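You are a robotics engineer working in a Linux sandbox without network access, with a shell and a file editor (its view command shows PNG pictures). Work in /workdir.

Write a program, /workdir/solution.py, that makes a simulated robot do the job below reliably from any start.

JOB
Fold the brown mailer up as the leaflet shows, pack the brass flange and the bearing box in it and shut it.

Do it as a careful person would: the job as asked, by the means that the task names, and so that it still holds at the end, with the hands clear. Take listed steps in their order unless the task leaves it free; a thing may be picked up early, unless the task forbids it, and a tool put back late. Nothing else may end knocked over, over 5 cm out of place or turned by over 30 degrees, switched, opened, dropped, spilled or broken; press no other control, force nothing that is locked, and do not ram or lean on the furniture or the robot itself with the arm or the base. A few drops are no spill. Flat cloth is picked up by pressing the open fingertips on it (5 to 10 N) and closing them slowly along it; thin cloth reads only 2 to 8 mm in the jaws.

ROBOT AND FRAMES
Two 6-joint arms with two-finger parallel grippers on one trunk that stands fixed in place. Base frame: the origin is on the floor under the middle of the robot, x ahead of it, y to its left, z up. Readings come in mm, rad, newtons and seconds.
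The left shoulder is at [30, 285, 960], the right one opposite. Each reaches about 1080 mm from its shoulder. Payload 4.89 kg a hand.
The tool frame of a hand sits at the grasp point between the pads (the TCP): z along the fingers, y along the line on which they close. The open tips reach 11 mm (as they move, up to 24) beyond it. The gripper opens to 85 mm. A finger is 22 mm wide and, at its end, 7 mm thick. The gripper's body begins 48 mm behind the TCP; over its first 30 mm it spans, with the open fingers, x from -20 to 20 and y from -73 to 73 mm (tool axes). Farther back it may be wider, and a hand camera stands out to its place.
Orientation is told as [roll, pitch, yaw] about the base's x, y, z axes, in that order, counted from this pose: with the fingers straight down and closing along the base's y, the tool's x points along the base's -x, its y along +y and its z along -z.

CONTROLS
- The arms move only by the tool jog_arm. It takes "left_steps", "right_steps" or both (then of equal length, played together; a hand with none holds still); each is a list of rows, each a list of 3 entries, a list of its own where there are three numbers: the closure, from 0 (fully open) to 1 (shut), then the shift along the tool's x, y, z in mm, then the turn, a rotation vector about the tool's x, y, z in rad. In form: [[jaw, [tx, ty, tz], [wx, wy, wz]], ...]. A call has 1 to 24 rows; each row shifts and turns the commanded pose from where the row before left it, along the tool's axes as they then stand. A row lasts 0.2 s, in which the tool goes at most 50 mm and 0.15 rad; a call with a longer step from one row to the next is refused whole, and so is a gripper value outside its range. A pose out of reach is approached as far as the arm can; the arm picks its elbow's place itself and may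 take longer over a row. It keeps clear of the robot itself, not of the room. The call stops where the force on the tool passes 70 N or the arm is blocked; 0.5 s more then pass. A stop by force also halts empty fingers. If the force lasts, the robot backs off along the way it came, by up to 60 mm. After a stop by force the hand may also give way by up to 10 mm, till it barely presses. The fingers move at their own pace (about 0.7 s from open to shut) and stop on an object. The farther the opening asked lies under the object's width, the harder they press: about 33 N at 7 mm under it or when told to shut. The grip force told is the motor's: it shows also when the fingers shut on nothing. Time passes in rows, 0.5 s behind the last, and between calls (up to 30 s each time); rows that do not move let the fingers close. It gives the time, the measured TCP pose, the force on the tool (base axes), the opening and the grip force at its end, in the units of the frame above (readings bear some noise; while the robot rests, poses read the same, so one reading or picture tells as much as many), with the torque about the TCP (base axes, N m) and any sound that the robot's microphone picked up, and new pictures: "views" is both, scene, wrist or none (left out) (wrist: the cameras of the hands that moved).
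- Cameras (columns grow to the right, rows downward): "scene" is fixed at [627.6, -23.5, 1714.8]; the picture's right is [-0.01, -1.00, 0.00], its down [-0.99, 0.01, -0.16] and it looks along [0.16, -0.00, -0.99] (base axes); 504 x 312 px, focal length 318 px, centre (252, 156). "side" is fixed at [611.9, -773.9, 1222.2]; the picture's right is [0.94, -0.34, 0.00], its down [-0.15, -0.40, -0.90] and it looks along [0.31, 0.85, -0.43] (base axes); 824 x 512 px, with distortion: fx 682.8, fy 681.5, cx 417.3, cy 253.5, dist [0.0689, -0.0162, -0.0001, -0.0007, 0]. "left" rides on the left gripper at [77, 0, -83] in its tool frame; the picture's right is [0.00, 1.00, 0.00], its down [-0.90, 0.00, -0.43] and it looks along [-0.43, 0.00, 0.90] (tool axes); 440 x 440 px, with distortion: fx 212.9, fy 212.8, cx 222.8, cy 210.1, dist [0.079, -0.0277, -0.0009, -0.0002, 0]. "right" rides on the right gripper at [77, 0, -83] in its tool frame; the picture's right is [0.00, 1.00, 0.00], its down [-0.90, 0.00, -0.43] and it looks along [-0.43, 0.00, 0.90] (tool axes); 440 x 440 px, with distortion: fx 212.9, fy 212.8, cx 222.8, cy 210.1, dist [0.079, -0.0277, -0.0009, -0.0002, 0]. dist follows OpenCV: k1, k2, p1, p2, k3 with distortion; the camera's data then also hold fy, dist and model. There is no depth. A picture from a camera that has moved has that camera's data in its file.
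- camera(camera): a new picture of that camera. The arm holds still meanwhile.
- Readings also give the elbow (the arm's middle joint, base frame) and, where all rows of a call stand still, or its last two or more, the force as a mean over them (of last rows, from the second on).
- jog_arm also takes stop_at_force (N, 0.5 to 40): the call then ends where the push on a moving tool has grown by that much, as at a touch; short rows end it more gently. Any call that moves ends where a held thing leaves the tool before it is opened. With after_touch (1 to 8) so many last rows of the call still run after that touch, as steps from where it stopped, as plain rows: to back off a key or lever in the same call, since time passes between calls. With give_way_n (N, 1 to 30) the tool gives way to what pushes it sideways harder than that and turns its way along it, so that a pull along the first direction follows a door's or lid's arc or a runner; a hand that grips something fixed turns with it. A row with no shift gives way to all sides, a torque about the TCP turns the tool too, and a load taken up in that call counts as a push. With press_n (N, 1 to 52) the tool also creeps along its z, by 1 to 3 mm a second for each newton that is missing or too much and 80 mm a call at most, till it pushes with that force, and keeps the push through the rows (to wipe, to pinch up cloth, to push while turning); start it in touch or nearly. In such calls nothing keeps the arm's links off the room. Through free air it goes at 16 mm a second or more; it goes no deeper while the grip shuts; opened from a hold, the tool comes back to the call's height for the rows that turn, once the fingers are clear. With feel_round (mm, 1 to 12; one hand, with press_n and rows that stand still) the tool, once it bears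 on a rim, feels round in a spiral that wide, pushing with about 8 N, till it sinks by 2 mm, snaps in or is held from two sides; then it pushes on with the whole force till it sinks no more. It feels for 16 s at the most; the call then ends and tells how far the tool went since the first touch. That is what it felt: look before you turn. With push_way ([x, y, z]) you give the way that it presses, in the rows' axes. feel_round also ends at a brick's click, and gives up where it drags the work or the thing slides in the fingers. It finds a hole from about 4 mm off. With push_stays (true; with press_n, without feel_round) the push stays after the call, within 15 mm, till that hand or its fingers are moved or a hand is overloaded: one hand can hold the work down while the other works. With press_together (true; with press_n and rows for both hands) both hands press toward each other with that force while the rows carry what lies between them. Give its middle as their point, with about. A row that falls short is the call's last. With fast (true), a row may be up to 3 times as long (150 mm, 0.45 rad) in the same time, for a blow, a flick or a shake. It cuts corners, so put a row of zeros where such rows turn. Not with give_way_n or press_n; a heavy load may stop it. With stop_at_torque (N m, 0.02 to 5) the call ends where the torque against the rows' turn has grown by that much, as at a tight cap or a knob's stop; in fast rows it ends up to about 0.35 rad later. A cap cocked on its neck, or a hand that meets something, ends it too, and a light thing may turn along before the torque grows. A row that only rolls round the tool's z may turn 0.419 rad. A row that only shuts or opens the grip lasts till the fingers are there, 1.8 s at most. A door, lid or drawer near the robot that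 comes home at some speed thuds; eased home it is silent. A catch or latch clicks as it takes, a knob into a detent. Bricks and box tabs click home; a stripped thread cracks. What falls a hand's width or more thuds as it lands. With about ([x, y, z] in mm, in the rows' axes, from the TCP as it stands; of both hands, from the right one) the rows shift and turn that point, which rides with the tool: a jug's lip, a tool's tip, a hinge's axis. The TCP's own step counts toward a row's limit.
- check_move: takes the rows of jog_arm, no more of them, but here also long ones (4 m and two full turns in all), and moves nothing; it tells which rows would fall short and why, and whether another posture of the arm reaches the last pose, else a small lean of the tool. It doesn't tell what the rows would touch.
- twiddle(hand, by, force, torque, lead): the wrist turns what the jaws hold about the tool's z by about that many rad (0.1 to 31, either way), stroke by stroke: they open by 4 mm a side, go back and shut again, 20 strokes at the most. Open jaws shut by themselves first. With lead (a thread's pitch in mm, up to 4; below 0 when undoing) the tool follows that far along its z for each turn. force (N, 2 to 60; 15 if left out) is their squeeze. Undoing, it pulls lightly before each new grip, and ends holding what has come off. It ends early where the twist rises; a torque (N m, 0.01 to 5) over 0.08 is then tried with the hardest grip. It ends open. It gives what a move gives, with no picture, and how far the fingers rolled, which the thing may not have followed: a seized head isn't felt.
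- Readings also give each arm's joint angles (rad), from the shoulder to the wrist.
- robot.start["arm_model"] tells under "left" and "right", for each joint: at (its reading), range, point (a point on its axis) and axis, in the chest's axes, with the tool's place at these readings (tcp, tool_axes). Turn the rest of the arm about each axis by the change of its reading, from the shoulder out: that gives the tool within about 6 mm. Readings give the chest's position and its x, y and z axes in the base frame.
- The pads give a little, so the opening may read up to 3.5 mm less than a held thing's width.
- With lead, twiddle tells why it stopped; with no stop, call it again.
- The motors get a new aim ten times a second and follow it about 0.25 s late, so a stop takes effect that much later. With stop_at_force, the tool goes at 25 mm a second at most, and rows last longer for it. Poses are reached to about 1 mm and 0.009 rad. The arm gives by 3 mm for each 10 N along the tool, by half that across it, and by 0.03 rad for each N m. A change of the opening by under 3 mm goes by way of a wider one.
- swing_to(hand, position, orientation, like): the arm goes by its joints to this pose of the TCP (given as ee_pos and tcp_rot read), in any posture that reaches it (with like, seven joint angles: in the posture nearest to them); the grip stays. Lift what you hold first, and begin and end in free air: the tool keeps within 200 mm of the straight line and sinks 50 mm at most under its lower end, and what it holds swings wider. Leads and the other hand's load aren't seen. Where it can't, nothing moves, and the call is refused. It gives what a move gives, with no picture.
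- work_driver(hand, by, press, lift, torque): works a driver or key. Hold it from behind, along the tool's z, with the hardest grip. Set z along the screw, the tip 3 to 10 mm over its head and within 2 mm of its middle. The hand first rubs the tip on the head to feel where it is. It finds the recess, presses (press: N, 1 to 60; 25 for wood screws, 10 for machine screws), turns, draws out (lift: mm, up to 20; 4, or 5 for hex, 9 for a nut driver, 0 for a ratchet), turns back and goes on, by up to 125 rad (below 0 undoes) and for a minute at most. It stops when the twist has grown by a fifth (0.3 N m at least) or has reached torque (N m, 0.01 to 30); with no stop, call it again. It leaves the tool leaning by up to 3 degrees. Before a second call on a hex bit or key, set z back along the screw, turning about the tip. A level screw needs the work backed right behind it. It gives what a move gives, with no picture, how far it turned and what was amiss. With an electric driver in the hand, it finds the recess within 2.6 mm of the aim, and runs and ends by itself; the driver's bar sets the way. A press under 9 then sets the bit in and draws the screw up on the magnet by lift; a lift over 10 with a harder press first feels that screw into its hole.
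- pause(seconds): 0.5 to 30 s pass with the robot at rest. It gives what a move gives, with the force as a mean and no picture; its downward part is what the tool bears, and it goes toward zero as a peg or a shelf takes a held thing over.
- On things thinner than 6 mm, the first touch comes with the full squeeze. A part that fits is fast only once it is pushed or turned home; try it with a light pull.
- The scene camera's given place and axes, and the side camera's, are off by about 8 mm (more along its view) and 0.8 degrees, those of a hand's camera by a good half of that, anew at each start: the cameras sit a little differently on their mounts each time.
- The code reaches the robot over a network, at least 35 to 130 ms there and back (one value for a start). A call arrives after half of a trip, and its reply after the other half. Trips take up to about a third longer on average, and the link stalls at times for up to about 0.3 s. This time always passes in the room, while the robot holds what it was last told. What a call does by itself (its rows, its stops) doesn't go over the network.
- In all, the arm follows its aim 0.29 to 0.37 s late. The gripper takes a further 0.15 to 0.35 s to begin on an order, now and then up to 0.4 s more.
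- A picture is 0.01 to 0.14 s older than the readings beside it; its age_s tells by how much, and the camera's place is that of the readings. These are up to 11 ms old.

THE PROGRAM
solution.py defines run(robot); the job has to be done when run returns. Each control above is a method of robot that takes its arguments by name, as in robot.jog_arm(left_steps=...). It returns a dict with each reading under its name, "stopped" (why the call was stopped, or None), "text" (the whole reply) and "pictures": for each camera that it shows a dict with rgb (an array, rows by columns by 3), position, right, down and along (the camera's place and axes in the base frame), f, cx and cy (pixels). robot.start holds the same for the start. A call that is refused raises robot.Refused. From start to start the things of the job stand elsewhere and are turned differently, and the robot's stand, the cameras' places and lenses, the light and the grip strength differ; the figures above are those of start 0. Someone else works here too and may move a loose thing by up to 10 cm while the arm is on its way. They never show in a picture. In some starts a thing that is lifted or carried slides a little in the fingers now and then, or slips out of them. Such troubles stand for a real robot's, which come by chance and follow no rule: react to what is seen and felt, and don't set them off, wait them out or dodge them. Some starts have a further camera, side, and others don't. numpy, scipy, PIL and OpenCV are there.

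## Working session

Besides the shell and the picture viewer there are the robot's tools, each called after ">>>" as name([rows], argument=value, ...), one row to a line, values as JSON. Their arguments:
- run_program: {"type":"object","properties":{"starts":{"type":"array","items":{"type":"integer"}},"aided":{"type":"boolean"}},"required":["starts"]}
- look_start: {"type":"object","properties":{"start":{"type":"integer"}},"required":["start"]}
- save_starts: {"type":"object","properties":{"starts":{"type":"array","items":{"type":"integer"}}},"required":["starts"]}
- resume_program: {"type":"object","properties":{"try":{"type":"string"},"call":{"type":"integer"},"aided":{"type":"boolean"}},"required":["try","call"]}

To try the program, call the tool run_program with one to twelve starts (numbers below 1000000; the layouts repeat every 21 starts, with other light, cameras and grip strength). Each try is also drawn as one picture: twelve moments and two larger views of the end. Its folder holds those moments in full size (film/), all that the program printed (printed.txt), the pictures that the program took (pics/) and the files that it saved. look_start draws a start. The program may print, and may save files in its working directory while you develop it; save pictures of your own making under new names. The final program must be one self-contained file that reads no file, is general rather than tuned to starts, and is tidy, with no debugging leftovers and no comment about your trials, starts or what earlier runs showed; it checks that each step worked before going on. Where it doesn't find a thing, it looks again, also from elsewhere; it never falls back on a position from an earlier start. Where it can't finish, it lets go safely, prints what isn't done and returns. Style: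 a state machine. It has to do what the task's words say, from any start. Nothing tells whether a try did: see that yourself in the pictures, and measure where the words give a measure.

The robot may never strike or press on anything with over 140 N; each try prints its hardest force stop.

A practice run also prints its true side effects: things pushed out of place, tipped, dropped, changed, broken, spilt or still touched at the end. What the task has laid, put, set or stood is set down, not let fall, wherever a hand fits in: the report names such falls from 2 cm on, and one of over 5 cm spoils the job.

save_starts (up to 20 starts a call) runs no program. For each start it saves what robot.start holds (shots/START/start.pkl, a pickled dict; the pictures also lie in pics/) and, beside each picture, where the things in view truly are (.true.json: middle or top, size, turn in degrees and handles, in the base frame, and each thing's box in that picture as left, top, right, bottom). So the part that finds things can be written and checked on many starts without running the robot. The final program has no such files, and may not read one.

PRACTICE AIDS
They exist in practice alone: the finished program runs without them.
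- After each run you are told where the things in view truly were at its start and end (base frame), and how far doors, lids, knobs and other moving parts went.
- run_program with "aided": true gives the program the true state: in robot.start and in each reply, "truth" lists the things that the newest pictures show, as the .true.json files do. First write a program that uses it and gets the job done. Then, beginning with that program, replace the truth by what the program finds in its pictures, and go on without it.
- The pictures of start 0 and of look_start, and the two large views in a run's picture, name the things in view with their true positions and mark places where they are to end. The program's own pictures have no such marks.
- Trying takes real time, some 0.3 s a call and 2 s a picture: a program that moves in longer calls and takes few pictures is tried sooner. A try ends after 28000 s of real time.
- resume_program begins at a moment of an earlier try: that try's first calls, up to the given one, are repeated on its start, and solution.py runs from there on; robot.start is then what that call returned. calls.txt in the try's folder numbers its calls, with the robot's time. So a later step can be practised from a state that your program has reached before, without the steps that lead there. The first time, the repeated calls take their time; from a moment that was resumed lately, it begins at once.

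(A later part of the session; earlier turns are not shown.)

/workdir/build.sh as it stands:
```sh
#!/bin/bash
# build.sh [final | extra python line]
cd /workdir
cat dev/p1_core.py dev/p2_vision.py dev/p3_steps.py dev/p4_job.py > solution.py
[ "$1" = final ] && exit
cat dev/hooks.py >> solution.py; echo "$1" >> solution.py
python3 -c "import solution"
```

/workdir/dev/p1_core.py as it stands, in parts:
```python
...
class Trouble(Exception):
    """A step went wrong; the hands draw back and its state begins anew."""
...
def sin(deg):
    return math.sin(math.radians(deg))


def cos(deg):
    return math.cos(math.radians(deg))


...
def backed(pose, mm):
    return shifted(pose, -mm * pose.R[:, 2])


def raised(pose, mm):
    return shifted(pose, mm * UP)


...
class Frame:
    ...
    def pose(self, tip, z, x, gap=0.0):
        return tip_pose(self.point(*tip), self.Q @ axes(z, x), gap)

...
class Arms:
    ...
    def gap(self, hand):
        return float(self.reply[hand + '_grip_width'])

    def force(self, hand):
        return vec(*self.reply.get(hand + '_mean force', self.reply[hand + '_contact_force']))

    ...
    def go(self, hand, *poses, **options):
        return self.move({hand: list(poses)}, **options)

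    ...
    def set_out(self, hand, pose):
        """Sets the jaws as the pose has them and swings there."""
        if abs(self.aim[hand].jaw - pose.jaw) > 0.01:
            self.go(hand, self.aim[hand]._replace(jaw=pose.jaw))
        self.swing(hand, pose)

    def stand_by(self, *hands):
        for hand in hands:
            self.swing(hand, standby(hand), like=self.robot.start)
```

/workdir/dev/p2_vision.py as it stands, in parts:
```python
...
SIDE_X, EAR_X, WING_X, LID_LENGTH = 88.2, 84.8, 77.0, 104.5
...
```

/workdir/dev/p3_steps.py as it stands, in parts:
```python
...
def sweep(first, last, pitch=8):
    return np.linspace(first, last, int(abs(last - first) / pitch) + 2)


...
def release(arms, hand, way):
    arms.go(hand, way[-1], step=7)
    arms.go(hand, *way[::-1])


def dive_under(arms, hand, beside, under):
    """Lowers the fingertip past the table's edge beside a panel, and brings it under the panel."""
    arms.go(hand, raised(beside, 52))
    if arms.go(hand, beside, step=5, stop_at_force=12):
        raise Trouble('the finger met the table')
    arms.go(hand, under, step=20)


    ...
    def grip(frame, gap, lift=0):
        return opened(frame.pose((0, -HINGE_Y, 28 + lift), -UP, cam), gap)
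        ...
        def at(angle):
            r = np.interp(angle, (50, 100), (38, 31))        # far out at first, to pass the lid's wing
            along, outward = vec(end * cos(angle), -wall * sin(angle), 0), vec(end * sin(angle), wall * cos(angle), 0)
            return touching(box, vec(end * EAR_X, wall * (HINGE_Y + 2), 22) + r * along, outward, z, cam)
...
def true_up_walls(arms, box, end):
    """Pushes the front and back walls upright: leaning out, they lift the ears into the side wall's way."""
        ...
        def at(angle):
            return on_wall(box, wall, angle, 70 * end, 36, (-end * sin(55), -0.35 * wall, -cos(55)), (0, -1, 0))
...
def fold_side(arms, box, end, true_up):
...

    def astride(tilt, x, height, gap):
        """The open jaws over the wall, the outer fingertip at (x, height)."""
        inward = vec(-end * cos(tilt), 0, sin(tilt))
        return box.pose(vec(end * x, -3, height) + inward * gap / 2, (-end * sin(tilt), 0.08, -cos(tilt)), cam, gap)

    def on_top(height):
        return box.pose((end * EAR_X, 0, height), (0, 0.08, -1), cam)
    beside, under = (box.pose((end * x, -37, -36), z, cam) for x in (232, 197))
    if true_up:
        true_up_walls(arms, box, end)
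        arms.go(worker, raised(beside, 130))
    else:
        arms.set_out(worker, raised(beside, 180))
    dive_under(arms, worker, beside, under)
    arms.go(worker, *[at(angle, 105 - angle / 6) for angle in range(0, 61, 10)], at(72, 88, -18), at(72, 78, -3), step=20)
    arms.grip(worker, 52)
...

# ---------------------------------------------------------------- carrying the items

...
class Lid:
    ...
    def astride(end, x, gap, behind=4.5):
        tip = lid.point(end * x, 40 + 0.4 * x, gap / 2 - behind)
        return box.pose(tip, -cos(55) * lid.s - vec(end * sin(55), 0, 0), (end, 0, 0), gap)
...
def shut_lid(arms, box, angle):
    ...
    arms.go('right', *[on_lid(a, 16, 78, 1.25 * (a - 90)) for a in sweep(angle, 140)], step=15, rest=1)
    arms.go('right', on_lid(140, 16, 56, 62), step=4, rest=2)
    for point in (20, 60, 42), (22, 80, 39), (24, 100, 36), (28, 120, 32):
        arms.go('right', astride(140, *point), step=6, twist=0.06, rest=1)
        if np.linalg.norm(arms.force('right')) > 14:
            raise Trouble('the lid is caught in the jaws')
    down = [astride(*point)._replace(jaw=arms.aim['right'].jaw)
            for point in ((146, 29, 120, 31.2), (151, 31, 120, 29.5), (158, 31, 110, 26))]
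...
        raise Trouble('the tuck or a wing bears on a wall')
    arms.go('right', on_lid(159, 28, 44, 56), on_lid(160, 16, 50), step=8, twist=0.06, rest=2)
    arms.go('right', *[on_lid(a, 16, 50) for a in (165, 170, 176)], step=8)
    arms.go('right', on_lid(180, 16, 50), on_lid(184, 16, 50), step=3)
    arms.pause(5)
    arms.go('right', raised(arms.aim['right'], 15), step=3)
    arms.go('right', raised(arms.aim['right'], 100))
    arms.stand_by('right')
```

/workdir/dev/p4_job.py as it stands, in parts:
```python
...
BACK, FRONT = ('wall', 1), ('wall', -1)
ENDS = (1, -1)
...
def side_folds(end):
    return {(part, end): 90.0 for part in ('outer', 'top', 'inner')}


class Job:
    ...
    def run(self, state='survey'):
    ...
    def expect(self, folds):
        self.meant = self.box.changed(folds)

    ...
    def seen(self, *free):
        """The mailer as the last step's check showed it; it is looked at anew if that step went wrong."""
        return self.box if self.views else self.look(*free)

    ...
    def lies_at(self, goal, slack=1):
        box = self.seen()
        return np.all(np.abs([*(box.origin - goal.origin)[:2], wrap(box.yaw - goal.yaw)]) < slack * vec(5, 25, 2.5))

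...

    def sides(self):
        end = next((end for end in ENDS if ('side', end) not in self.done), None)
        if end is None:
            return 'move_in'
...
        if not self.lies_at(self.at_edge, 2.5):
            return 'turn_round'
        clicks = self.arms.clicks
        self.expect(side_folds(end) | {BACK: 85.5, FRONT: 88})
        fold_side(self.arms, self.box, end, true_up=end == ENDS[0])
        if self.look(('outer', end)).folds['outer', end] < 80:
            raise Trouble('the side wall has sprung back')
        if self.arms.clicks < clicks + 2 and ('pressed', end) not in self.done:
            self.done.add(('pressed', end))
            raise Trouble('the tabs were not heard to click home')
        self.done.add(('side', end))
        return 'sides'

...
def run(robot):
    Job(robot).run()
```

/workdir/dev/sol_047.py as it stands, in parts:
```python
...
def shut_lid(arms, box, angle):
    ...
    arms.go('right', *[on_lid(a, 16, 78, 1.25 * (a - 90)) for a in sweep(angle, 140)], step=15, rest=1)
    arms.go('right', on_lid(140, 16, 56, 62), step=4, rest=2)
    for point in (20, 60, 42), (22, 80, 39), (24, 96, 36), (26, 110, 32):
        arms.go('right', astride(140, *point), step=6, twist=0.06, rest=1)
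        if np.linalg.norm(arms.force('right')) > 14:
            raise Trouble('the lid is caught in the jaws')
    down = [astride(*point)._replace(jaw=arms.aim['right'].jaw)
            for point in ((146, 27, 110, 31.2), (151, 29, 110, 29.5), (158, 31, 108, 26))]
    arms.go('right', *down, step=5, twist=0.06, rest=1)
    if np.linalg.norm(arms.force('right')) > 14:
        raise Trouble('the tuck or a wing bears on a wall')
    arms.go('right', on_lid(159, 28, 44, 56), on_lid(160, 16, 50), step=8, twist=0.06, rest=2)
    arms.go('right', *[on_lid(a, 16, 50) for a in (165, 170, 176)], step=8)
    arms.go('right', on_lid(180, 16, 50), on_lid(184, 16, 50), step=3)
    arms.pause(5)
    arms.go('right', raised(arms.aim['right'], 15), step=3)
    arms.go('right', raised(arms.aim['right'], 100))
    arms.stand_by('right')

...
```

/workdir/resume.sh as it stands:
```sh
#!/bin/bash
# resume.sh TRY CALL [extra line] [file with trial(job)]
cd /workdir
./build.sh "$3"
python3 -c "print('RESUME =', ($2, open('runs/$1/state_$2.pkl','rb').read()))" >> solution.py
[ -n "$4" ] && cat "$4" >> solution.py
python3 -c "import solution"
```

```bash
cd /workdir && d=$(ls -d runs/0* | tail -1); echo $d; cat $d/log.txt | cut -c1-200; grep -v swing $d/loud.txt | head -56 | tail -46 | cut -c1-130
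```

```text
runs/051_start16
lid c401
  look c408 t=728 [ 59.8 -31.2] -90.7 q=0.69 err=[-1.2  0.8] 0.3 lid=61/53 tuck=28/31 | wall+=91 ear--=89 ear-+=89
    pause 474 [-0.  -0.1  0. ] [-0.3 -0.6  4.7]
  look c492 t=799 [ 52.7 -30.5] -90.5 q=0.94 err=[-1.3  2.5] -0.5 lid=91/92 tuck=90/88 | ear--=89 ear+-=90 ear-+=89
419 jog_a r p=[576.  -29.2 877.1] g=56.4 F=[-0.1 -0.5  0.6]
      [639. -32.] -91.0 wall+=91 wall-=84 lid=53 tuck=31 wing+=96 wing-=95
422 jog_a r p=[575.1 -29.2 877.6] g=2.6 F=[-0.9  0.   1.4]
      [641. -32.] -91.0 wall+=91 wall-=84 lid=55 tuck=4 wing+=96 wing-=95
425 jog_a r p=[664.7 -31.5 903.3] g=2.6 F=[-1.2  0.9  7.2]
      [643. -33.] -90.0 wall+=91 wall-=84 lid=-4 tuck=95 wing+=96 wing-=95
428 jog_a r p=[594.7 -31.2 881.3] g=2.6 F=[-3.2  0.8  4.4]
      [643. -33.] -90.0 wall+=91 wall-=84 lid=37 tuck=54 wing+=96 wing-=95
431 jog_a r p=[628.2 -31.8 912.5] g=23.8 F=[-0.3 -0.1  0. ]
      [642. -32.] -91.0 wall+=91 wall-=84 lid=18 tuck=44 wing+=96 wing-=95
434 jog_a r p=[571.7 -29.8 932.5] g=23.8 F=[-0.3 -1.  -0.3]
      [642. -32.] -91.0 wall+=91 wall-=84 lid=18 tuck=44 wing+=96 wing-=95
437 jog_a l p=[710.6  16.8 804.3] g=0.0 F=[0.4 1.1 0.2]
438 jog_a r p=[638.7 -29.7 972.2] g=78.6 F=[ 0.5  0.8 -0.4]
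      [638. -32.] -89.0 wall+=91 wall-=84 lid=18 tuck=44 wing+=96 wing-=95
441 jog_a r p=[638.8 -31.8 902.6] g=78.6 F=[ 0.7 -0.1  0. ]
      [638. -32.] -89.0 wall+=91 wall-=84 lid=18 tuck=44 wing+=96 wing-=95
444 jog_a r p=[589.1 -30.5 880.5] g=78.6 F=[ 0.4 -0.7  0.5]
      [638. -32.] -89.0 wall+=91 wall-=84 lid=48 tuck=44 wing+=96 wing-=95
447 jog_a r p=[601.  -30.9 883.6] g=55.9 F=[ 0.1 -0.1  0.9]
      [638. -32.] -89.0 wall+=91 wall-=84 lid=48 tuck=43 wing+=96 wing-=95
450 jog_a r p=[598.2 -30.5 875.9] g=55.9 F=[-1.2  1.2  0.9]
      [638. -32.] -89.0 wall+=91 wall-=84 lid=50 tuck=56 wing+=96 wing-=95
453 jog_a r p=[599.5 -30.5 869.8] g=50.4 F=[-1.6  0.3  0.9]
      [638. -32.] -89.0 wall+=91 wall-=84 lid=50 tuck=76 wing+=96 wing-=95
456 jog_a r p=[600.9 -31.3 865.8] g=42.4 F=[-2.8  0.5  1.6]
      [639. -32.] -89.0 wall+=91 wall-=84 lid=51 tuck=94 wing+=96 wing-=95
459 jog_a r p=[607.9 -30.8 867.1] g=33.2 F=[-3.4 -1.   1.6]
      [639. -32.] -89.0 wall+=91 wall-=84 lid=48 tuck=114 wing+=96 wing-=95
462 jog_a r p=[596.8 -30.1 843.7] g=34.7 F=[-3.6  0.3  1.6]
      [639. -32.] -89.0 wall+=91 wall-=84 lid=66 tuck=107 wing+=96 wing-=95
465 jog_a r p=[584.  -30.6 854.2] g=50.6 F=[ 1.3 -0.3  1.3]
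      [632. -33.] -90.0 wall+=91 wall-=84 lid=66 tuck=99 wing+=96 wing-=95
468 jog_a r p=[578.3 -31.  829.9] g=50.6 F=[-0.3 -0.3  1.8]
      [632. -33.] -90.0 wall+=91 wall-=84 lid=84 tuck=93 wing+=96 wing-=95
471 jog_a r p=[578.4 -30.7 818.8] g=50.6 F=[-0.2 -1.3  5.1]
      [632. -33.] -90.0 wall+=91 wall-=84 lid=92 tuck=88 wing+=96 wing-=95
474 pause r p=[578.4 -30.6 818.8] g=50.6 F=[-0.3 -0.6  4.7]
      [632. -33.] -90.0 wall+=91 wall-=84 lid=92 tuck=88 wing+=96 wing-=95
477 jog_a r p=[578.1 -30.5 831.9] g=50.6 F=[-0.2  0.3  0.1]
      [632. -33.] -90.0 wall+=91 wall-=84 lid=92 tuck=88 wing+=96 wing-=95
480 jog_a r p=[576.6 -31.6 931.1] g=50.6 F=[ 0.   0.  -0.4]
      [632. -33.] -90.0 wall+=91 wall-=84 lid=92 tuck=88 wing+=96 wing-=95
484 jog_a l p=[769.9 119.5 868. ] g=0.0 F=[-0.3 -0.5 -0.3]
490 jog_a l p=[519.4 328.6 958. ] g=0.0 F=[-0.4  0.   0.6] | r p=[ 519.5 -330.7  962.6] g=0.0 F=[-0.6  0.   0.1]
      [632. -33.] -90.0 wall+=91 wall-=84 lid=92 tuck=88 wing+=96 wing-=95
```

```bash
cd /workdir && python3 - <<'E'
p='dev/p3_steps.py'; s=open(p).read()
s=s.replace("""    arms.go('right', *down, step=5, twist=0.06, rest=1)
    if np.linalg.norm(arms.force('right')) > 14:
""","""    gap = arms.gap('right')
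    arms.go('right', *down, step=5, twist=0.06, rest=3)
    if arms.force('right')[2] > 7.5 or arms.gap('right') > gap + 6:
""")
open(p,'w').write(s)
p='dev/p4_job.py'; s=open(p).read()
old=s[s.index("    def sides(self):"):s.index("        clicks = self.arms.clicks")]
new='''    def sides(self):
        end = next((end for end in ENDS if ('side', end) not in self.done), None)
        if end is None:
            return 'move_in'
        self.seen(*side_folds(end))
        if not self.lies_at(self.at_edge, 2.5):
            return 'turn_round'
'''
s=s.replace(old,new)
open(p,'w').write(s)
E
cat > dev/trial.py <<'E'
def trial(job):
    global STOP_AT
    STOP_AT = 'move_in'
    job.expect(side_folds(1) | {BACK: 85.5, FRONT: 88})
    job.run('sides')
E
./resume.sh 047_start14 221 "" dev/trial.py
```

```text
(no output)
```

>>> resume_program(try="047_start14", call=221, aided=true)

```text
start 14: the program ran to its end; ended at 906 s after 271 calls; force stops 1, the hardest at 70 N; side effects: none; picture: runs/052_start14/film.png
truly, at the start (base frame, mm): brown mailer middle [733.0, -41.0, 741.0], turned -78.0 degrees; brass flange middle [691.0, -246.0, 748.0], turned 73.0 degrees; brown mailer inside top [737.0, -40.0, 743.0], turned -78.0 degrees; bearing box middle [713.0, 321.0, 749.0], turned 34.0 degrees; brown mailer right inner wall middle [772.0, -220.0, 741.0], turned to 0.0 degrees (shut 90.0, open 0.0); brown mailer right front ear middle [676.0, -165.0, 741.0], turned to -0.0 degrees (shut 90.0, open 0.0); brown mailer right wall top middle [765.0, -188.0, 741.0], turned to 0.0 degrees (shut 90.0, open 0.0); brown mailer right outer wall middle [758.0, -156.0, 741.0], turned to -0.0 degrees (shut 90.0, open 0.0); brown mailer right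 back ear middle [836.0, -130.0, 741.0], turned to 0.0 degrees (shut 90.0, open 0.0); brown mailer front wall middle [652.0, -59.0, 741.0], turned to 0.0 degrees (shut 90.0, open 0.0); brown mailer left inner wall middle [695.0, 138.0, 741.0], turned to 0.0 degrees (shut 90.0, open 0.0); brown mailer back wall middle [815.0, -23.0, 741.0], turned to -0.0 degrees (shut 90.0, open 0.0); brown mailer right lid wing middle [916.0, -102.0, 741.0], turned to 0.0 degrees (shut 90.0, open 0.0); brown mailer left wall top middle [701.0, 106.0, 741.0], turned to 0.0 degrees (shut 90.0, open 0.0); brown mailer left outer wall middle [708.0, 74.0, 741.0], turned to -0.0 degrees (shut 90.0, open 0.0); brown mailer left front ear middle [630.0, 48.0, 741.0], turned to -0.0 degrees (shut 90.0, open 0.0)
truly, at the end (base frame, mm): brown mailer middle [228.0, -264.0, 85.0], turned 113.0 degrees; brass flange middle [665.0, -345.0, 748.0], turned 73.0 degrees; brown mailer inside top [231.0, -263.0, 87.0], turned 113.0 degrees; bearing box middle [713.0, 321.0, 749.0], turned 34.0 degrees; folded blue shorts middle [772.0, 615.0, 764.0], turned -89.0 degrees
truly, parts that move: brown mailer right inner wall turns from 90 (shut) to 0 (open) degrees: 0 at the start, 0 to 125.1 on the way, 120 at the end; brown mailer right front ear turns from 90 (shut) to 0 (open) degrees: -0 at the start, -32.2 to 143.4 on the way, 89.9 at the end; brown mailer right wall top turns from 90 (shut) to 0 (open) degrees: 0 at the start, -0.1 to 96.6 on the way, 59.6 at the end; brown mailer right outer wall turns from 90 (shut) to 0 (open) degrees: -0 at the start, -0.1 to 93.3 on the way, 90.4 at the end; brown mailer right back ear turns from 90 (shut) to 0 (open) degrees: 0 at the start, -27.9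 to 141.7 on the way, 89.9 at the end; brown mailer front wall turns from 90 (shut) to 0 (open) degrees: 0 at the start, -0.1 to 148 on the way, 81.3 at the end; brown mailer left inner wall turns from 90 (shut) to 0 (open) degrees: 0 at the start, 0 to 20.2 on the way, 20.1 at the end; brown mailer back wall turns from 90 (shut) to 0 (open) degrees: -0 at the start, -0.1 to 148.4 on the way, 81.5 at the end
sides: the side wall has sprung back
sides: the side wall has sprung back
sides: the side wall has sprung back
sides: the mailer is not to be seen as it should be
sides: the mailer is not to be seen as it should be
sides: the mailer is not to be seen as it should be
Not finished: gave up at "sides"; this step and those after it are not done.
```

```bash
cd /workdir && d=$(ls -d runs/0* | tail -1); echo $d; cat $d/log.txt | cut -c1-200; grep -v swing $d/loud.txt | tail -32 | cut -c1-150
```

```text
runs/052_start14
sides c222
  look c227 t=458 [12.  -4.9] -89.7 q=0.88 err=[-1.   0.1] 0.3 outer+=51/51 top+=52/56 inner+=45/41 | 
   STOP 250 stopped in row 3 (right hand): the held thing left the tool; the commanded pose is now the
   STOP 258 stopped in row 3 (right hand): the held thing left the tool; the commanded pose is now the
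  look c272 t=539 [12. 55.] -90.8 q=0.86 err=[-1.  0.] 0.2 outer+=42/41 | wall-=78 top+=42 inner+=52
  TROUBLE 272 the side wall has sprung back [-274.6  -74.5  220.2] [387.4 -65.  221.5]
sides c272
  look c277 t=545 [12.  54.3] -90.8 q=0.84 err=[-1.  -0.7] 0.2 outer+=42/41 top+=49/42 inner+=47/52 | wall-=78
   STOP 307 stopped in row 3 (right hand): the held thing left the tool; the commanded pose is now the
    FORCE 310 right [-3.7  6.2 40.3]
  look c321 t=626 [12.2 40.8] -90.2 q=0.83 err=[-0.8 -1.2] -0.2 outer+=54/53 | top+=42 inner+=52
  TROUBLE 321 the side wall has sprung back [-289.4  -71.2  220.6] [371.9 -69.7 219.5]
sides c321
  look c326 t=632 [12.  40.8] -90.1 q=0.88 err=[-1.  -1.2] -0.1 outer+=54/53 top+=61/42 inner+=67/52 | 
   STOP 348 stopped in row 3 (right hand): the held thing left the tool; the commanded pose is now the
   STOP 357 stopped in row 3 (right hand): the held thing left the tool; the commanded pose is now the
  look c371 t=712 [14.4 68.2] -91.7 q=0.71 err=[-0.6 -0.8] 0.3 outer+=48/47 | wall-=79 top+=42 inner+=53
  TROUBLE 371 the side wall has sprung back [-259.7  -81.7  218.9] [401.4 -59.9 220.5]
sides c371
  look c376 t=718 [14.4 68.2] -91.7 q=0.72 err=[-0.6 -0.8] 0.3 outer+=48/47 top+=54/42 inner+=67/53 | wall-=79
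turn_round c376
  look c389 t=741 [12.2 -0.1] -90.1 q=0.71 err=[-0.8 -0.1] -0.1  | top+=42 inner+=52
turn_round c389
ears c389
sides c389
   STOP 411 stopped in row 3 (right hand): the held thing left the tool; the commanded pose is now the
   STOP 412 stopped in row 1 (right hand): the held thing left the tool; the commanded pose is now the
  TROUBLE 443 the mailer is not to be seen as it should be [-499.8 -261.   259.9] [ 500.1 -258.9  259.6]
    447 heard: thud
sides c450
  TROUBLE 464 the mailer is not to be seen as it should be [-499.3 -261.   259.9] [ 500.  -258.7  260.2]
sides c471
  TROUBLE 485 the mailer is not to be seen as it should be [-499.5 -261.5  259.8] [ 500.6 -258.6  260.1]
411 jog_a l p=[590.9  29.8 768.7] g=0.0 F=[-0.9  0.4 26.1] | r p=[587.3 -74.2 787. ] g=70.3 F=[ 2.8  6.7 16.2] stopped in row 3 (right hand): the held
412 jog_a r p=[586.1 -77.5 779.6] g=29.1 F=[-0.1  0.3  1.2] stopped in row 1 (right hand): the held thing left the tool;
413 jog_a r p=[585.5 -78.1 778.5] g=28.5 F=[ 0.6  0.7 -0.1]
414 jog_a r p=[585.5 -77.1 774.4] g=28.9 F=[-0.1 -0.5  0.7]
415 jog_a l p=[591.3  29.8 784.7] g=0.0 F=[-0.8 -0.2  0.1]
416 jog_a r p=[585.2 -81.  775.8] g=16.2 F=[-0.  -0.4 -0.4]
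417 jog_a r p=[586.  -85.5 777.8] g=9.1 F=[ 0.2  0.  -0.4]
418 jog_a r p=[586.1 -85.4 775.8] g=10.3 F=[ 0.1 -0.   0.2]
419 jog_a r p=[585.3 -85.3 773.4] g=13.8 F=[ 0.2 -0.1  0.4]
420 jog_a r p=[585.4 -85.2 775.6] g=26.4 F=[0.2 0.6 0. ]
421 jog_a r p=[586.3 -85.4 844.3] g=26.9 F=[-0.8  0.5 -0.2]
422 jog_a l p=[592.1  30.4 786.4] g=0.0 F=[1.1 1.7 2.6] | r p=[588.9 -85.6 842. ] g=13.6 F=[-0.9 -1.9  0.1]
423 jog_a r p=[590.  -84.8 815.3] g=9.1 F=[0.3 0.3 0.1]
424 jog_a l p=[592.   29.  787.7] g=0.0 F=[ 0.7 -2.   6.1] | r p=[588.7 -84.1 832.2] g=11.0 F=[0.3 2.4 0.1]
425 jog_a l p=[592.9  29.5 788. ] g=0.0 F=[3.9 0.1 6.3] | r p=[587.4 -85.3 933.5] g=22.5 F=[-3.1  0.1 -6.6]
426 jog_a l p=[592.7  30.3 790.3] g=0.0 F=[3.7 2.  2.1] | r p=[587.4 -85.3 935.4] g=22.5 F=[-3.8 -2.4 -2.4]
427 jog_a l p=[545.3  69.2 944.6] g=0.0 F=[ 1.3 -1.1 -0.7]
444 jog_a l p=[330.4 500.2 999.9] g=0.0 F=[-0.   0.   0.4]
445 jog_a l p=[330.4 500.2 999.9] g=0.0 F=[ 0.   0.6 -0.1]
447 jog_a r p=[ 330.7 -500.2  999.7] g=20.9 F=[ 0.1 -0.2 -0.4]
448 jog_a r p=[ 330.7 -500.2  999.7] g=20.9 F=[-0.1  0.  -0.1]
449 jog_a r p=[ 330.7 -500.2  999.7] g=20.9 F=[1.3 0.2 0.8]
465 jog_a r p=[ 330.2 -499.5 1000.2] g=33.0 F=[0.  0.2 0. ]
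466 jog_a r p=[ 330.2 -499.5 1000.2] g=33.0 F=[0.1 0.2 0.2]
467 jog_a r p=[ 330.2 -499.5 1000.2] g=33.0 F=[0.3 0.2 0.2]
469 jog_a l p=[330.  500.1 999.9] g=0.0 F=[-0.2  0.2 -0.3]
470 jog_a l p=[330.1 500.  999.9] g=0.0 F=[ 1.2 -0.3 -0.2]
486 jog_a r p=[ 330.5 -500.2 1000.2] g=45.0 F=[-0.1 -0.1 -0.1]
487 jog_a r p=[ 330.5 -500.2 1000.2] g=45.0 F=[-0.2  0.2  0.1]
488 jog_a r p=[ 330.5 -500.2 1000.2] g=45.0 F=[-0.2 -0.6  0.2]
490 jog_a l p=[330.  499.7 999.9] g=0.0 F=[-0.2 -0.2  0.3]
491 jog_a l p=[330.4 500.5 999.8] g=0.0 F=[ 0.4 -0.1  0.8]
```

```bash
cd /workdir; d=runs/052_start14; awk '$1>=228 && $1<=267' $d/loud.txt | grep -v swing | cut -c1-150; echo; awk '$1>=294 && $1<=314' $d/loud.txt | grep -v swing | cut -c1-150; ls $d/pics | grep png | tr '\n' ' '
```

```text
229 jog_a l p=[590.3  23.3 776.6] g=0.0 F=[ 0.1 -0.2  0.5]
230 jog_a l p=[591.   24.3 767.8] g=0.0 F=[-1.9  3.4 24.1]
231 jog_a l p=[591.   24.3 767.9] g=0.0 F=[-0.1  1.3 22.9]
233 jog_a l p=[591.   24.2 767.9] g=0.0 F=[-0.5  1.1 24.7] | r p=[497.7 -95.2 780. ] g=0.0 F=[0.4 0.1 1.1]
234 jog_a l p=[591.   24.2 767.9] g=0.0 F=[ 0.5  1.7 23.9] | r p=[519.9 -94.2 791.8] g=0.0 F=[-3.2 -0.2  0. ]
235 jog_a l p=[591.1  24.1 767.9] g=0.0 F=[-0.3  2.2 23.8] | r p=[499.4 -93.3 780.7] g=0.0 F=[-0.1  1.1  0.4]
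236 jog_a l p=[591.1  24.1 767.9] g=0.0 F=[ 0.3  1.4 24.1] | r p=[ 463.6 -178.2  840.7] g=0.0 F=[-0.3  0.1 -0.5]
237 jog_a l p=[591.1  24.2 767.9] g=0.0 F=[-1.6 -1.1 23.4] | r p=[685.6 -94.3 777.4] g=0.0 F=[-0.6  0.1 -0.8]
238 jog_a l p=[591.   24.2 768. ] g=0.0 F=[-1.5 -0.5 24.3] | r p=[662.6 -94.3 791.9] g=0.0 F=[ 3.4 -0.3 -0. ]
239 jog_a l p=[591.1  24.2 767.9] g=0.0 F=[-0.8 -0.5 23.4] | r p=[680.6 -93.5 780.1] g=0.0 F=[0.3 0.  0.5]
240 jog_a l p=[591.1  24.2 767.9] g=0.0 F=[-1.1  0.1 23.1] | r p=[ 716.1 -178.9  841. ] g=0.0 F=[0.4 0.1 0.4]
241 jog_a l p=[591.1  24.2 767.9] g=0.0 F=[-0.4 -0.8 23.5] | r p=[ 549.6 -255.5  848.6] g=0.0 F=[ 0.   0.5 -0.9]
242 jog_a l p=[591.1  24.2 767.9] g=0.0 F=[-1.2  0.2 23.8] | r p=[ 548.1 -255.3  771.5] g=0.0 F=[ 0.2  0.2 -0.4]
243 jog_a l p=[591.1  24.3 767.9] g=0.0 F=[-0.5 -1.5 24.1] | r p=[ 550.5 -256.3  720.2] g=0.0 F=[-0.5  0.2  0.4]
244 jog_a l p=[591.1  24.2 767.9] g=0.0 F=[ 0.3 -0.2 24.5] | r p=[ 550.6 -221.5  720.2] g=0.0 F=[-0.7  0.3  0.1]
245 jog_a l p=[591.1  24.2 767.9] g=0.0 F=[-0.5  1.3 24. ] | r p=[ 582.5 -145.8  827.4] g=0.0 F=[0.7 0.3 0.6]
246 jog_a l p=[591.1  24.1 767.9] g=0.0 F=[ 0.4  1.4 23.9] | r p=[ 582.8 -145.8  827.1] g=52.2 F=[ 0.1  0.  -0.1]
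247 jog_a l p=[590.9  25.4 768. ] g=0.0 F=[ 1.   5.3 23.7] | r p=[586.9 -73.  799.7] g=80.7 F=[ 2.2 -7.1 12. ]
248 jog_a l p=[590.8  25.2 768.1] g=0.0 F=[ 0.3  4.2 24. ] | r p=[586.5 -74.8 795.2] g=85.9 F=[ 2.   4.  16.2]
249 jog_a l p=[590.8  25.  768. ] g=0.0 F=[ 1.2  3.3 22.9] | r p=[588.  -77.3 793.4] g=87.0 F=[-0.  10.3 28.7]
250 jog_a l p=[590.5  24.7 768.3] g=0.0 F=[ 0.8  2.8 23.5] | r p=[588.6 -79.  785.5] g=68.5 F=[ 1.6  8.  24.5] stopped in row 3 (right hand): the held
251 jog_a l p=[590.8  24.4 768.7] g=0.0 F=[-3.1  2.2  4.8] | r p=[584.4 -81.5 776. ] g=66.0 F=[ 1.8  0.7 10.2]
252 jog_a l p=[591.1  24.2 783.4] g=0.0 F=[-0.5  0.1 -0.3] | r p=[584.3 -81.6 775.9] g=65.5 F=[0.  0.8 7.9]
253 jog_a r p=[584.3 -85.4 775.9] g=63.0 F=[0.5 2.2 6.4]
254 jog_a r p=[583.8 -88.7 776.9] g=61.1 F=[-0.1  1.7  4.4]
255 jog_a r p=[584.8 -89.1 776.2] g=61.1 F=[-0.4  1.6  7.6]
256 jog_a r p=[585.2 -88.6 775.3] g=61.5 F=[-0.6  2.   9.8]
257 jog_a r p=[584.6 -89.9 775.2] g=61.6 F=[0.1 2.3 4.7]
258 jog_a r p=[585.4 -90.8 800. ] g=29.3 F=[0.  0.3 1.5] stopped in row 3 (right hand): the held thing left the tool;
259 jog_a r p=[584.8 -90.7 845.6] g=26.5 F=[-0.5  0.1 -0.2]
260 jog_a r p=[587.6 -90.2 844.4] g=0.0 F=[ 0.1 -0.3  0.1]
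261 jog_a r p=[586.9 -89.1 815.4] g=0.0 F=[0.  0.3 0. ]
262 jog_a r p=[587.1 -90.4 833.7] g=0.0 F=[-0.9 -0.3  0.7]
263 jog_a r p=[589.7 -93.7 934. ] g=0.0 F=[ 0.  0. -1.]
264 jog_a l p=[591.1  23.9 788.2] g=0.0 F=[ 0.4  0.1 -0.9]
265 jog_a l p=[545.9  64.1 943.2] g=0.0 F=[ 0.  -0.2 -0.3]

294 jog_a l p=[591.4  83.8 767.7] g=0.0 F=[-2.7 -0.1 24.4] | r p=[ 545.8 -160.1  720.7] g=0.0 F=[0.7 0.6 0.7]
295 jog_a l p=[591.5  83.8 767.7] g=0.0 F=[-2.5  0.1 25.2] | r p=[579.6 -85.1 828.6] g=0.0 F=[-0.2 -0.2  0.2]
296 jog_a l p=[591.6  83.8 767.8] g=0.0 F=[-2.8 -0.3 24.5] | r p=[579.5 -84.8 828.1] g=52.3 F=[-0.2  0.2 -0.2]
297 jog_a l p=[591.5  84.5 767.9] g=0.0 F=[-2.8  2.  24.7] | r p=[584.5 -19.1 794. ] g=59.5 F=[  1.  -15.    5.3]
298 jog_a l p=[591.5  84.7 767.9] g=0.0 F=[-2.4  2.8 24.5] | r p=[584.8 -21.1 788.9] g=58.0 F=[ 1.4 -7.9  5.2]
299 jog_a l p=[591.5  84.7 767.9] g=0.0 F=[-2.5  2.3 24.5] | r p=[584.7 -23.2 782.4] g=57.8 F=[ 2.3 -1.2  5.5]
300 jog_a l p=[591.5  84.7 767.9] g=0.0 F=[-2.2  2.7 24.4] | r p=[584.5 -23.1 778.7] g=58.9 F=[ 0.9 -5.   7.2]
301 jog_a l p=[590.9  85.2 771.8] g=0.0 F=[-0.4 -0.3  0.1] | r p=[584.6 -22.5 778.7] g=59.2 F=[-0.9 -3.4  8. ]
302 jog_a r p=[583.5 -26.2 779.2] g=57.8 F=[0.4 1.  5. ]
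303 jog_a r p=[583.7 -29.1 780. ] g=57.8 F=[0.5 1.4 4.8]
304 jog_a r p=[583.6 -29.8 778.3] g=57.9 F=[-0.4  1.4  7. ]
305 jog_a r p=[583.3 -29.8 778. ] g=58.6 F=[-0.4  1.3 10.6]
306 jog_a r p=[583.1 -29.9 778.3] g=57.4 F=[-0.3  1.1  5.2]
307 jog_a r p=[584.  -27.  824.3] g=28.7 F=[-1.2  3.7 17.8] stopped in row 3 (right hand): the held thing left the tool;
308 jog_a r p=[584.1 -33.8 833.1] g=25.5 F=[ 1.2 -0.4  1.1]
309 jog_a r p=[587.3 -34.4 833.7] g=0.1 F=[0.1 0.1 0.3]
310 jog_a r p=[588.1 -29.9 825.7] g=0.1 F=[-3.7  6.2 40.3]
311 jog_a r p=[588.1 -32.7 827.1] g=0.1 F=[-0.4  2.   4.2]
312 jog_a r p=[586.8 -35.2 922.8] g=0.1 F=[0.3 0.8 0.2]
313 jog_a l p=[591.   85.1 775.8] g=0.0 F=[0.1 0.4 0.5]
314 jog_a l p=[547.3 129.7 934.5] g=0.0 F=[0.  0.4 0.4]
266_left.png 267_right.png 314_left.png 315_right.png 320_left.png 321_right.png 366_left.png 367_right.png 371_left.png 372_right.png 419_left.png 420_right.png 424_left.png 425_right.png 438_left.png 439_right.png 485_left.png 486_right.png 489_scene.png 492_left.png 493_right.png 496_scene.png 506_left.png 507_right.png 510_scene.png 513_left.png 514_right.png 517_scene.png 527_left.png 528_right.png 531_scene.png 534_left.png 535_right.png 538_scene.png 
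```

```bash
cd /workdir && python3 - <<'E'
p='dev/p3_steps.py'; s=open(p).read()
old=s[s.index("    beside, under = (box.pose((end * x, -37, -36)"):s.index("# ---------------------------------------------------------------- carrying")]
new='''
    def check_gap(most, what):
        if arms.gap(worker) > most:
            raise Trouble(what)
    half_rolled = box.folds['top', end] + box.folds['inner', end] > 45
    if half_rolled:
        behind = [astride(60, SIDE_X + 50 * cos(angle), 50 * sin(angle), 52)
                  for angle in sweep(np.clip(box.folds['outer', end] - 18, 12, 60), 72)]
        first = raised(backed(behind[0], 80), 20)
    else:
        beside, under = (box.pose((end * x, -37, -36), z, cam) for x in (232, 197))
        first = raised(beside, 130)
    if true_up:
        true_up_walls(arms, box, end)
        arms.go(worker, first)
    else:
        arms.set_out(worker, raised(first, 50))
    if half_rolled:
        arms.go(worker, first, backed(behind[0], 50), step=30)
        arms.go(worker, *behind, step=10)
    else:
        dive_under(arms, worker, beside, under)
        arms.go(worker, *[at(angle, 105 - angle / 6) for angle in range(0, 61, 10)], at(72, 88, -18), at(72, 78, -3), step=20)
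        arms.grip(worker, 52)
    roll = (60, 104, 54), (60, 90, 52), (45, 90, 48), (30, 90, 42), (18, 90, 35), (8, 90, 28)
    arms.go(worker, *[astride(*point, 52) for point in roll], step=10, twist=0.08)
    check_gap(70, 'the side wall does not roll over')
    for point in (6, 90, 22, 40), (3, 90, 14, 28), (0, 91, 11, 28):
        arms.go(worker, astride(*point), step=10, twist=0.08, rest=2)
    check_gap(42, 'the inner wall is caught on an ear')
    arms.go(holder, raised(hold[-1], -4), step=5)        # just off the floor, which jerks as the tabs scrape over it
    for x, height, gap in (81, 12, 18), (EAR_X, 14, 4), (EAR_X, 11, 9), (EAR_X, 9, 12):
        arms.go(worker, astride(0, x + gap / 2, height, gap), step=10, twist=0.08, rest=4)
    arms.go(worker, astride(0, 98, 12, 26), rest=2)
    arms.go(worker, astride(0, 98, 80, 26), step=25)
    arms.go(worker, on_top(80), rest=3)
    check_gap(2, 'the side wall has come up with the jaws')
    arms.go(worker, on_top(67), on_top(51), step=5, rest=2)
    arms.go(worker, on_top(70), step=7)
    arms.go(worker, on_top(170))
    release(arms, holder, hold)
    arms.stand_by(worker, holder)


'''
s=s.replace(old,new)
open(p,'w').write(s)
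E
for s in 7 11 12 13 16 17 18 19; do for c in $(grep -E '^sides c' runs/047_start$s/log.txt | sed 's/sides c//' | head -2); do awk -v c=$c '$1>c && $1<c+36' runs/047_start$s/loud.txt | grep jog | grep -oE 'g=[0-9.]+' | grep -v 'g=0\.' | tr '\n' ' '; echo; done; done
./resume.sh 047_start14 221 "" dev/trial.py
```

```text
g=52.4 g=52.6 g=40.2 g=28.4 g=28.4 g=20.0 g=9.1 g=9.4 g=11.5 g=25.7 g=25.7 
g=51.7 g=51.9 g=40.5 g=28.2 g=28.2 g=20.5 g=9.3 g=9.9 g=11.8 g=25.4 g=25.4 g=39.9 
g=52.1 g=52.1 g=40.2 g=28.9 g=28.5 g=20.3 g=9.4 g=16.0 g=12.6 g=26.4 g=26.4 
g=52.4 g=52.8 g=40.2 g=28.5 g=28.5 g=20.0 g=9.2 g=9.6 g=11.6 g=25.6 g=25.6 g=40.0 
g=51.8 g=52.1 g=40.5 g=27.8 g=27.3 g=20.5 g=9.4 g=10.0 g=11.7 g=26.1 g=26.1 
g=51.9 g=52.3 g=40.8 g=27.8 g=27.8 g=19.5 g=9.0 g=9.6 g=12.3 g=26.6 g=26.6 g=39.7 
g=52.4 g=52.4 g=40.3 g=28.0 g=28.3 g=19.4 g=8.7 g=9.7 g=12.1 g=26.0 g=26.0 
g=51.9 g=52.7 g=39.1 g=28.9 g=28.9 g=20.8 g=9.1 g=10.2 g=11.9 g=26.2 g=26.2 g=40.1 
g=52.6 g=53.1 g=38.8 g=27.2 g=26.9 g=21.2 g=10.4 g=9.0 g=12.0 g=26.0 g=26.0 
g=51.9 g=52.3 g=41.1 g=28.4 g=28.1 g=19.5 g=9.1 g=9.6 g=12.2 g=26.6 g=26.6 g=40.1 
g=52.5 g=53.1 g=41.0 g=28.0 g=28.0 g=20.5 g=9.3 g=9.6 g=12.7 g=26.2 g=26.2 
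g=52.3 g=52.3 g=40.8 g=28.0 g=28.0 g=20.8 g=9.3 g=9.9 g=12.0 g=26.1 g=26.1 g=39.8 
g=52.6 g=52.9 g=39.8 g=28.8 g=28.3 g=20.8 g=9.6 g=10.5 g=12.2 g=26.0 g=26.0 
g=51.7 g=51.9 g=40.1 g=28.0 g=28.0 g=21.5 g=9.0 g=9.7 g=11.9 g=26.0 g=26.0 g=40.1 
g=52.5 g=52.4 g=40.5 g=28.1 g=27.6 g=21.3 g=9.5 g=9.5 g=12.3 g=26.8 g=26.8 
g=52.3 g=52.6 g=40.1 g=29.0 g=28.0 g=21.1 g=9.6 g=10.2 g=11.6 g=25.5 g=25.5 g=40.1 
```

>>> resume_program(try="047_start14", call=221, aided=true)

```text
start 14: the program ran to its end; ended at 589 s after 80 calls; force stops 0; side effects: none; picture: runs/053_start14/film.png
truly, at the start (base frame, mm): brown mailer middle [733.0, -41.0, 741.0], turned -78.0 degrees; brass flange middle [691.0, -246.0, 748.0], turned 73.0 degrees; brown mailer inside top [737.0, -40.0, 743.0], turned -78.0 degrees; bearing box middle [713.0, 321.0, 749.0], turned 34.0 degrees; brown mailer right inner wall middle [772.0, -220.0, 741.0], turned to 0.0 degrees (shut 90.0, open 0.0); brown mailer right front ear middle [676.0, -165.0, 741.0], turned to -0.0 degrees (shut 90.0, open 0.0); brown mailer right wall top middle [765.0, -188.0, 741.0], turned to 0.0 degrees (shut 90.0, open 0.0); brown mailer right outer wall middle [758.0, -156.0, 741.0], turned to -0.0 degrees (shut 90.0, open 0.0); brown mailer right back ear middle [836.0, -130.0, 741.0], turned to 0.0 degrees (shut 90.0, open 0.0); brown mailer front wall middle [652.0, -59.0, 741.0], turned to 0.0 degrees (shut 90.0, open 0.0); brown mailer left inner wall middle [695.0, 138.0, 741.0], turned to 0.0 degrees (shut 90.0, open 0.0); brown mailer back wall middle [815.0, -23.0, 741.0], turned to -0.0 degrees (shut 90.0, open 0.0); brown mailer right lid wing middle [916.0, -102.0, 741.0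], turned to 0.0 degrees (shut 90.0, open 0.0); brown mailer left wall top middle [701.0, 106.0, 741.0], turned to 0.0 degrees (shut 90.0, open 0.0); brown mailer left outer wall middle [708.0, 74.0, 741.0], turned to -0.0 degrees (shut 90.0, open 0.0); brown mailer left front ear middle [630.0, 48.0, 741.0], turned to -0.0 degrees (shut 90.0, open 0.0)
truly, at the end (base frame, mm): brown mailer middle [593.0, -5.0, 741.0], turned -90.0 degrees; brass flange middle [665.0, -345.0, 748.0], turned 73.0 degrees; brown mailer inside top [597.0, -5.0, 743.0], turned -90.0 degrees; bearing box middle [713.0, 321.0, 749.0], turned 34.0 degrees; brown mailer right lid wing middle [657.0, -103.0, 853.0], turned to -0.6 degrees (shut 90.0, open 0.0); brown mailer left lid wing middle [655.0, 94.0, 853.0], turned to 0.0 degrees (shut 90.0, open 0.0); brown mailer right wall top middle [594.0, -91.0, 801.0], turned to 89.7 degrees (shut 90.0, open 0.0); brown mailer left wall top middle [592.0, 80.0, 801.0], turned to 88.3 degrees (shut 90.0, open 0.0); brown mailer right front ear middle [561.0, -91.0, 771.0], turned to 89.4 degrees (shut 90.0, open 0.0); brown mailer right outer wall middle [594.0, -94.0, 771.0], turned to 89.5 degrees (shut 90.0, open 0.0); brown mailer right inner wall middle [594.0, -87.0, 772.0], turned to 89.6 degrees (shut 90.0, open 0.0); brown mailer left front ear middle [560.0, 80.0, 771.0], turned to 89.4 degrees (shut 90.0, open 0.0); brown mailer left outer wall middle [592.0, 83.0, 771.0], turned to 89.5 degrees (shut 90.0, open 0.0); brown mailer right back ear middle [626.0, -90.0, 772.0], turned to 89.4 degrees (shut 90.0, open 0.0); brown mailer left inner wall middle [592.0, 76.0, 772.0], turned to 91.0 degrees (shut 90.0, open 0.0); brown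 mailer left back ear middle [625.0, 80.0, 772.0], turned to 89.4 degrees (shut 90.0, open 0.0)
truly, parts that move: brown mailer right inner wall turns from 90 (shut) to 0 (open) degrees: 0 at the start, 0 to 109.3 on the way, 89.6 at the end; brown mailer right front ear turns from 90 (shut) to 0 (open) degrees: -0 at the start, -0 to 90.1 on the way, 89.4 at the end; brown mailer right wall top turns from 90 (shut) to 0 (open) degrees: 0 at the start, 0 to 90.8 on the way, 89.7 at the end; brown mailer right outer wall turns from 90 (shut) to 0 (open) degrees: -0 at the start, -0 to 90.4 on the way, 89.5 at the end; brown mailer right back ear turns from 90 (shut) to 0 (open) degrees: 0 at the start, 0 to 90.1 on the way, 89.4 at the end; brown mailer front wall turns from 90 (shut) to 0 (open) degrees: 0 at the start, 0 to 92.5 on the way, 86 at the end; brown mailer left inner wall turns from 90 (shut) to 0 (open) degrees: 0 at the start, 0 to 109.2 on the way, 91 at the end; brown mailer back wall turns from 90 (shut) to 0 (open) degrees: -0 at the start, -0 to 92.5 on the way, 85.2 at the end
The mailer is folded, packed and shut.
```

```bash
cd /workdir; d=$(ls -d runs/0* | tail -1); echo $d; cat $d/log.txt | cut -c1-200; grep -v swing $d/loud.txt | sed -n 12,34p | cut -c1-150
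```

```text
runs/053_start14
sides c222
  look c227 t=458 [12.  -4.9] -89.7 q=0.91 err=[-1.   0.1] 0.3 outer+=51/51 top+=52/56 inner+=46/41 | 
    256 heard: click, click
  look c267 t=529 [12.9 -5.6] -89.4 q=0.93 err=[-1.1  0.4] -0.4 outer+=89/90 | ear-+=89 ear++=89 top+=90 inner+=90
sides c267
    290 heard: click, click
  look c301 t=589 [14.3 -5.7] -89.5 q=0.89 err=[-0.7 -0.7] 0.5 outer-=89/90 | ear--=89 ear-+=89 ear++=89 top+=90 inner+=90
sides c301
240 jog_a l p=[591.1  24.2 767.9] g=0.0 F=[-0.3  0.2 23.5] | r p=[ 716.4 -178.7  840.8] g=0.0 F=[0.3 0.  0.1]
241 jog_a l p=[591.1  24.2 767.9] g=0.0 F=[-1.8 -1.2 23.7] | r p=[ 579.5 -211.5  858.7] g=52.0 F=[ 0.2 -0.5  0.9]
242 jog_a l p=[591.1  24.2 767.9] g=0.0 F=[-0.4 -0.1 24.2] | r p=[ 580.3 -185.6  823.7] g=52.0 F=[-1.2  0.   0. ]
243 jog_a l p=[591.1  24.2 767.9] g=0.0 F=[-1.  -0.3 24.5] | r p=[ 586.1 -115.2  820.3] g=52.5 F=[-0.1 -1.6  0.7]
244 jog_a l p=[591.1  24.3 767.9] g=0.0 F=[-2.2 -0.5 23.9] | r p=[586.7 -73.8 792.6] g=52.5 F=[ 1.  -0.7  0.3]
245 jog_a l p=[591.1  24.3 767.9] g=0.0 F=[-0.7 -0.6 24. ] | r p=[585.7 -78.6 787.1] g=39.8 F=[-0.  -1.3  1.4]
246 jog_a l p=[591.1  24.3 767.9] g=0.0 F=[-0.8 -0.7 23.6] | r p=[585.7 -83.2 779. ] g=28.9 F=[ 0.2  1.  -0.3]
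247 jog_a l p=[591.1  24.3 767.9] g=0.0 F=[-0.3 -0.7 24. ] | r p=[585.  -82.6 775.1] g=28.3 F=[0.1 0.6 0.6]
248 jog_a l p=[590.2  25.2 772.4] g=0.0 F=[ 0.3 -0.1 -0.1]
249 jog_a r p=[586.3 -87.2 776.7] g=22.1 F=[0.1 0.2 0.8]
250 jog_a r p=[585.7 -91.1 778.1] g=9.3 F=[ 0.1 -0.  -0.3]
251 jog_a r p=[586.  -90.7 774.7] g=9.6 F=[0.  0.  0.4]
252 jog_a r p=[585.7 -90.8 773.8] g=12.3 F=[-0.2 -0.1 -0.1]
253 jog_a r p=[585.8 -90.8 775.7] g=26.5 F=[ 0.1 -0.2  0.2]
254 jog_a r p=[586.8 -89.8 845.7] g=26.5 F=[0.2 0.  1. ]
255 jog_a r p=[589.3 -90.1 845.7] g=0.0 F=[-0.1 -0.2 -0.2]
256 jog_a r p=[589.3 -89.7 825.7] g=0.0 F=[-5.4 -2.6 23.1]
257 jog_a r p=[589.  -90.7 834. ] g=0.0 F=[-0.1 -0.1  0.6]
258 jog_a r p=[591.7 -88.7 933.3] g=0.0 F=[ 0.4 -0.3 -0.2]
259 jog_a l p=[590.8  24.6 776.5] g=0.0 F=[-0.2  0.9  0.3]
260 jog_a l p=[546.   67.7 933.7] g=0.0 F=[-0.1  0.4  0.1]
267 jog_a l p=[517.1 331.4 962.9] g=0.0 F=[-0.2 -0.2 -0.3] | r p=[ 518.5 -327.5  962.1] g=0.0 F=[0.  0.7 0.4]
269 jog_a r p=[591.9 -37.2 777.2] g=0.0 F=[-0.1 -0.2  0.5]
```

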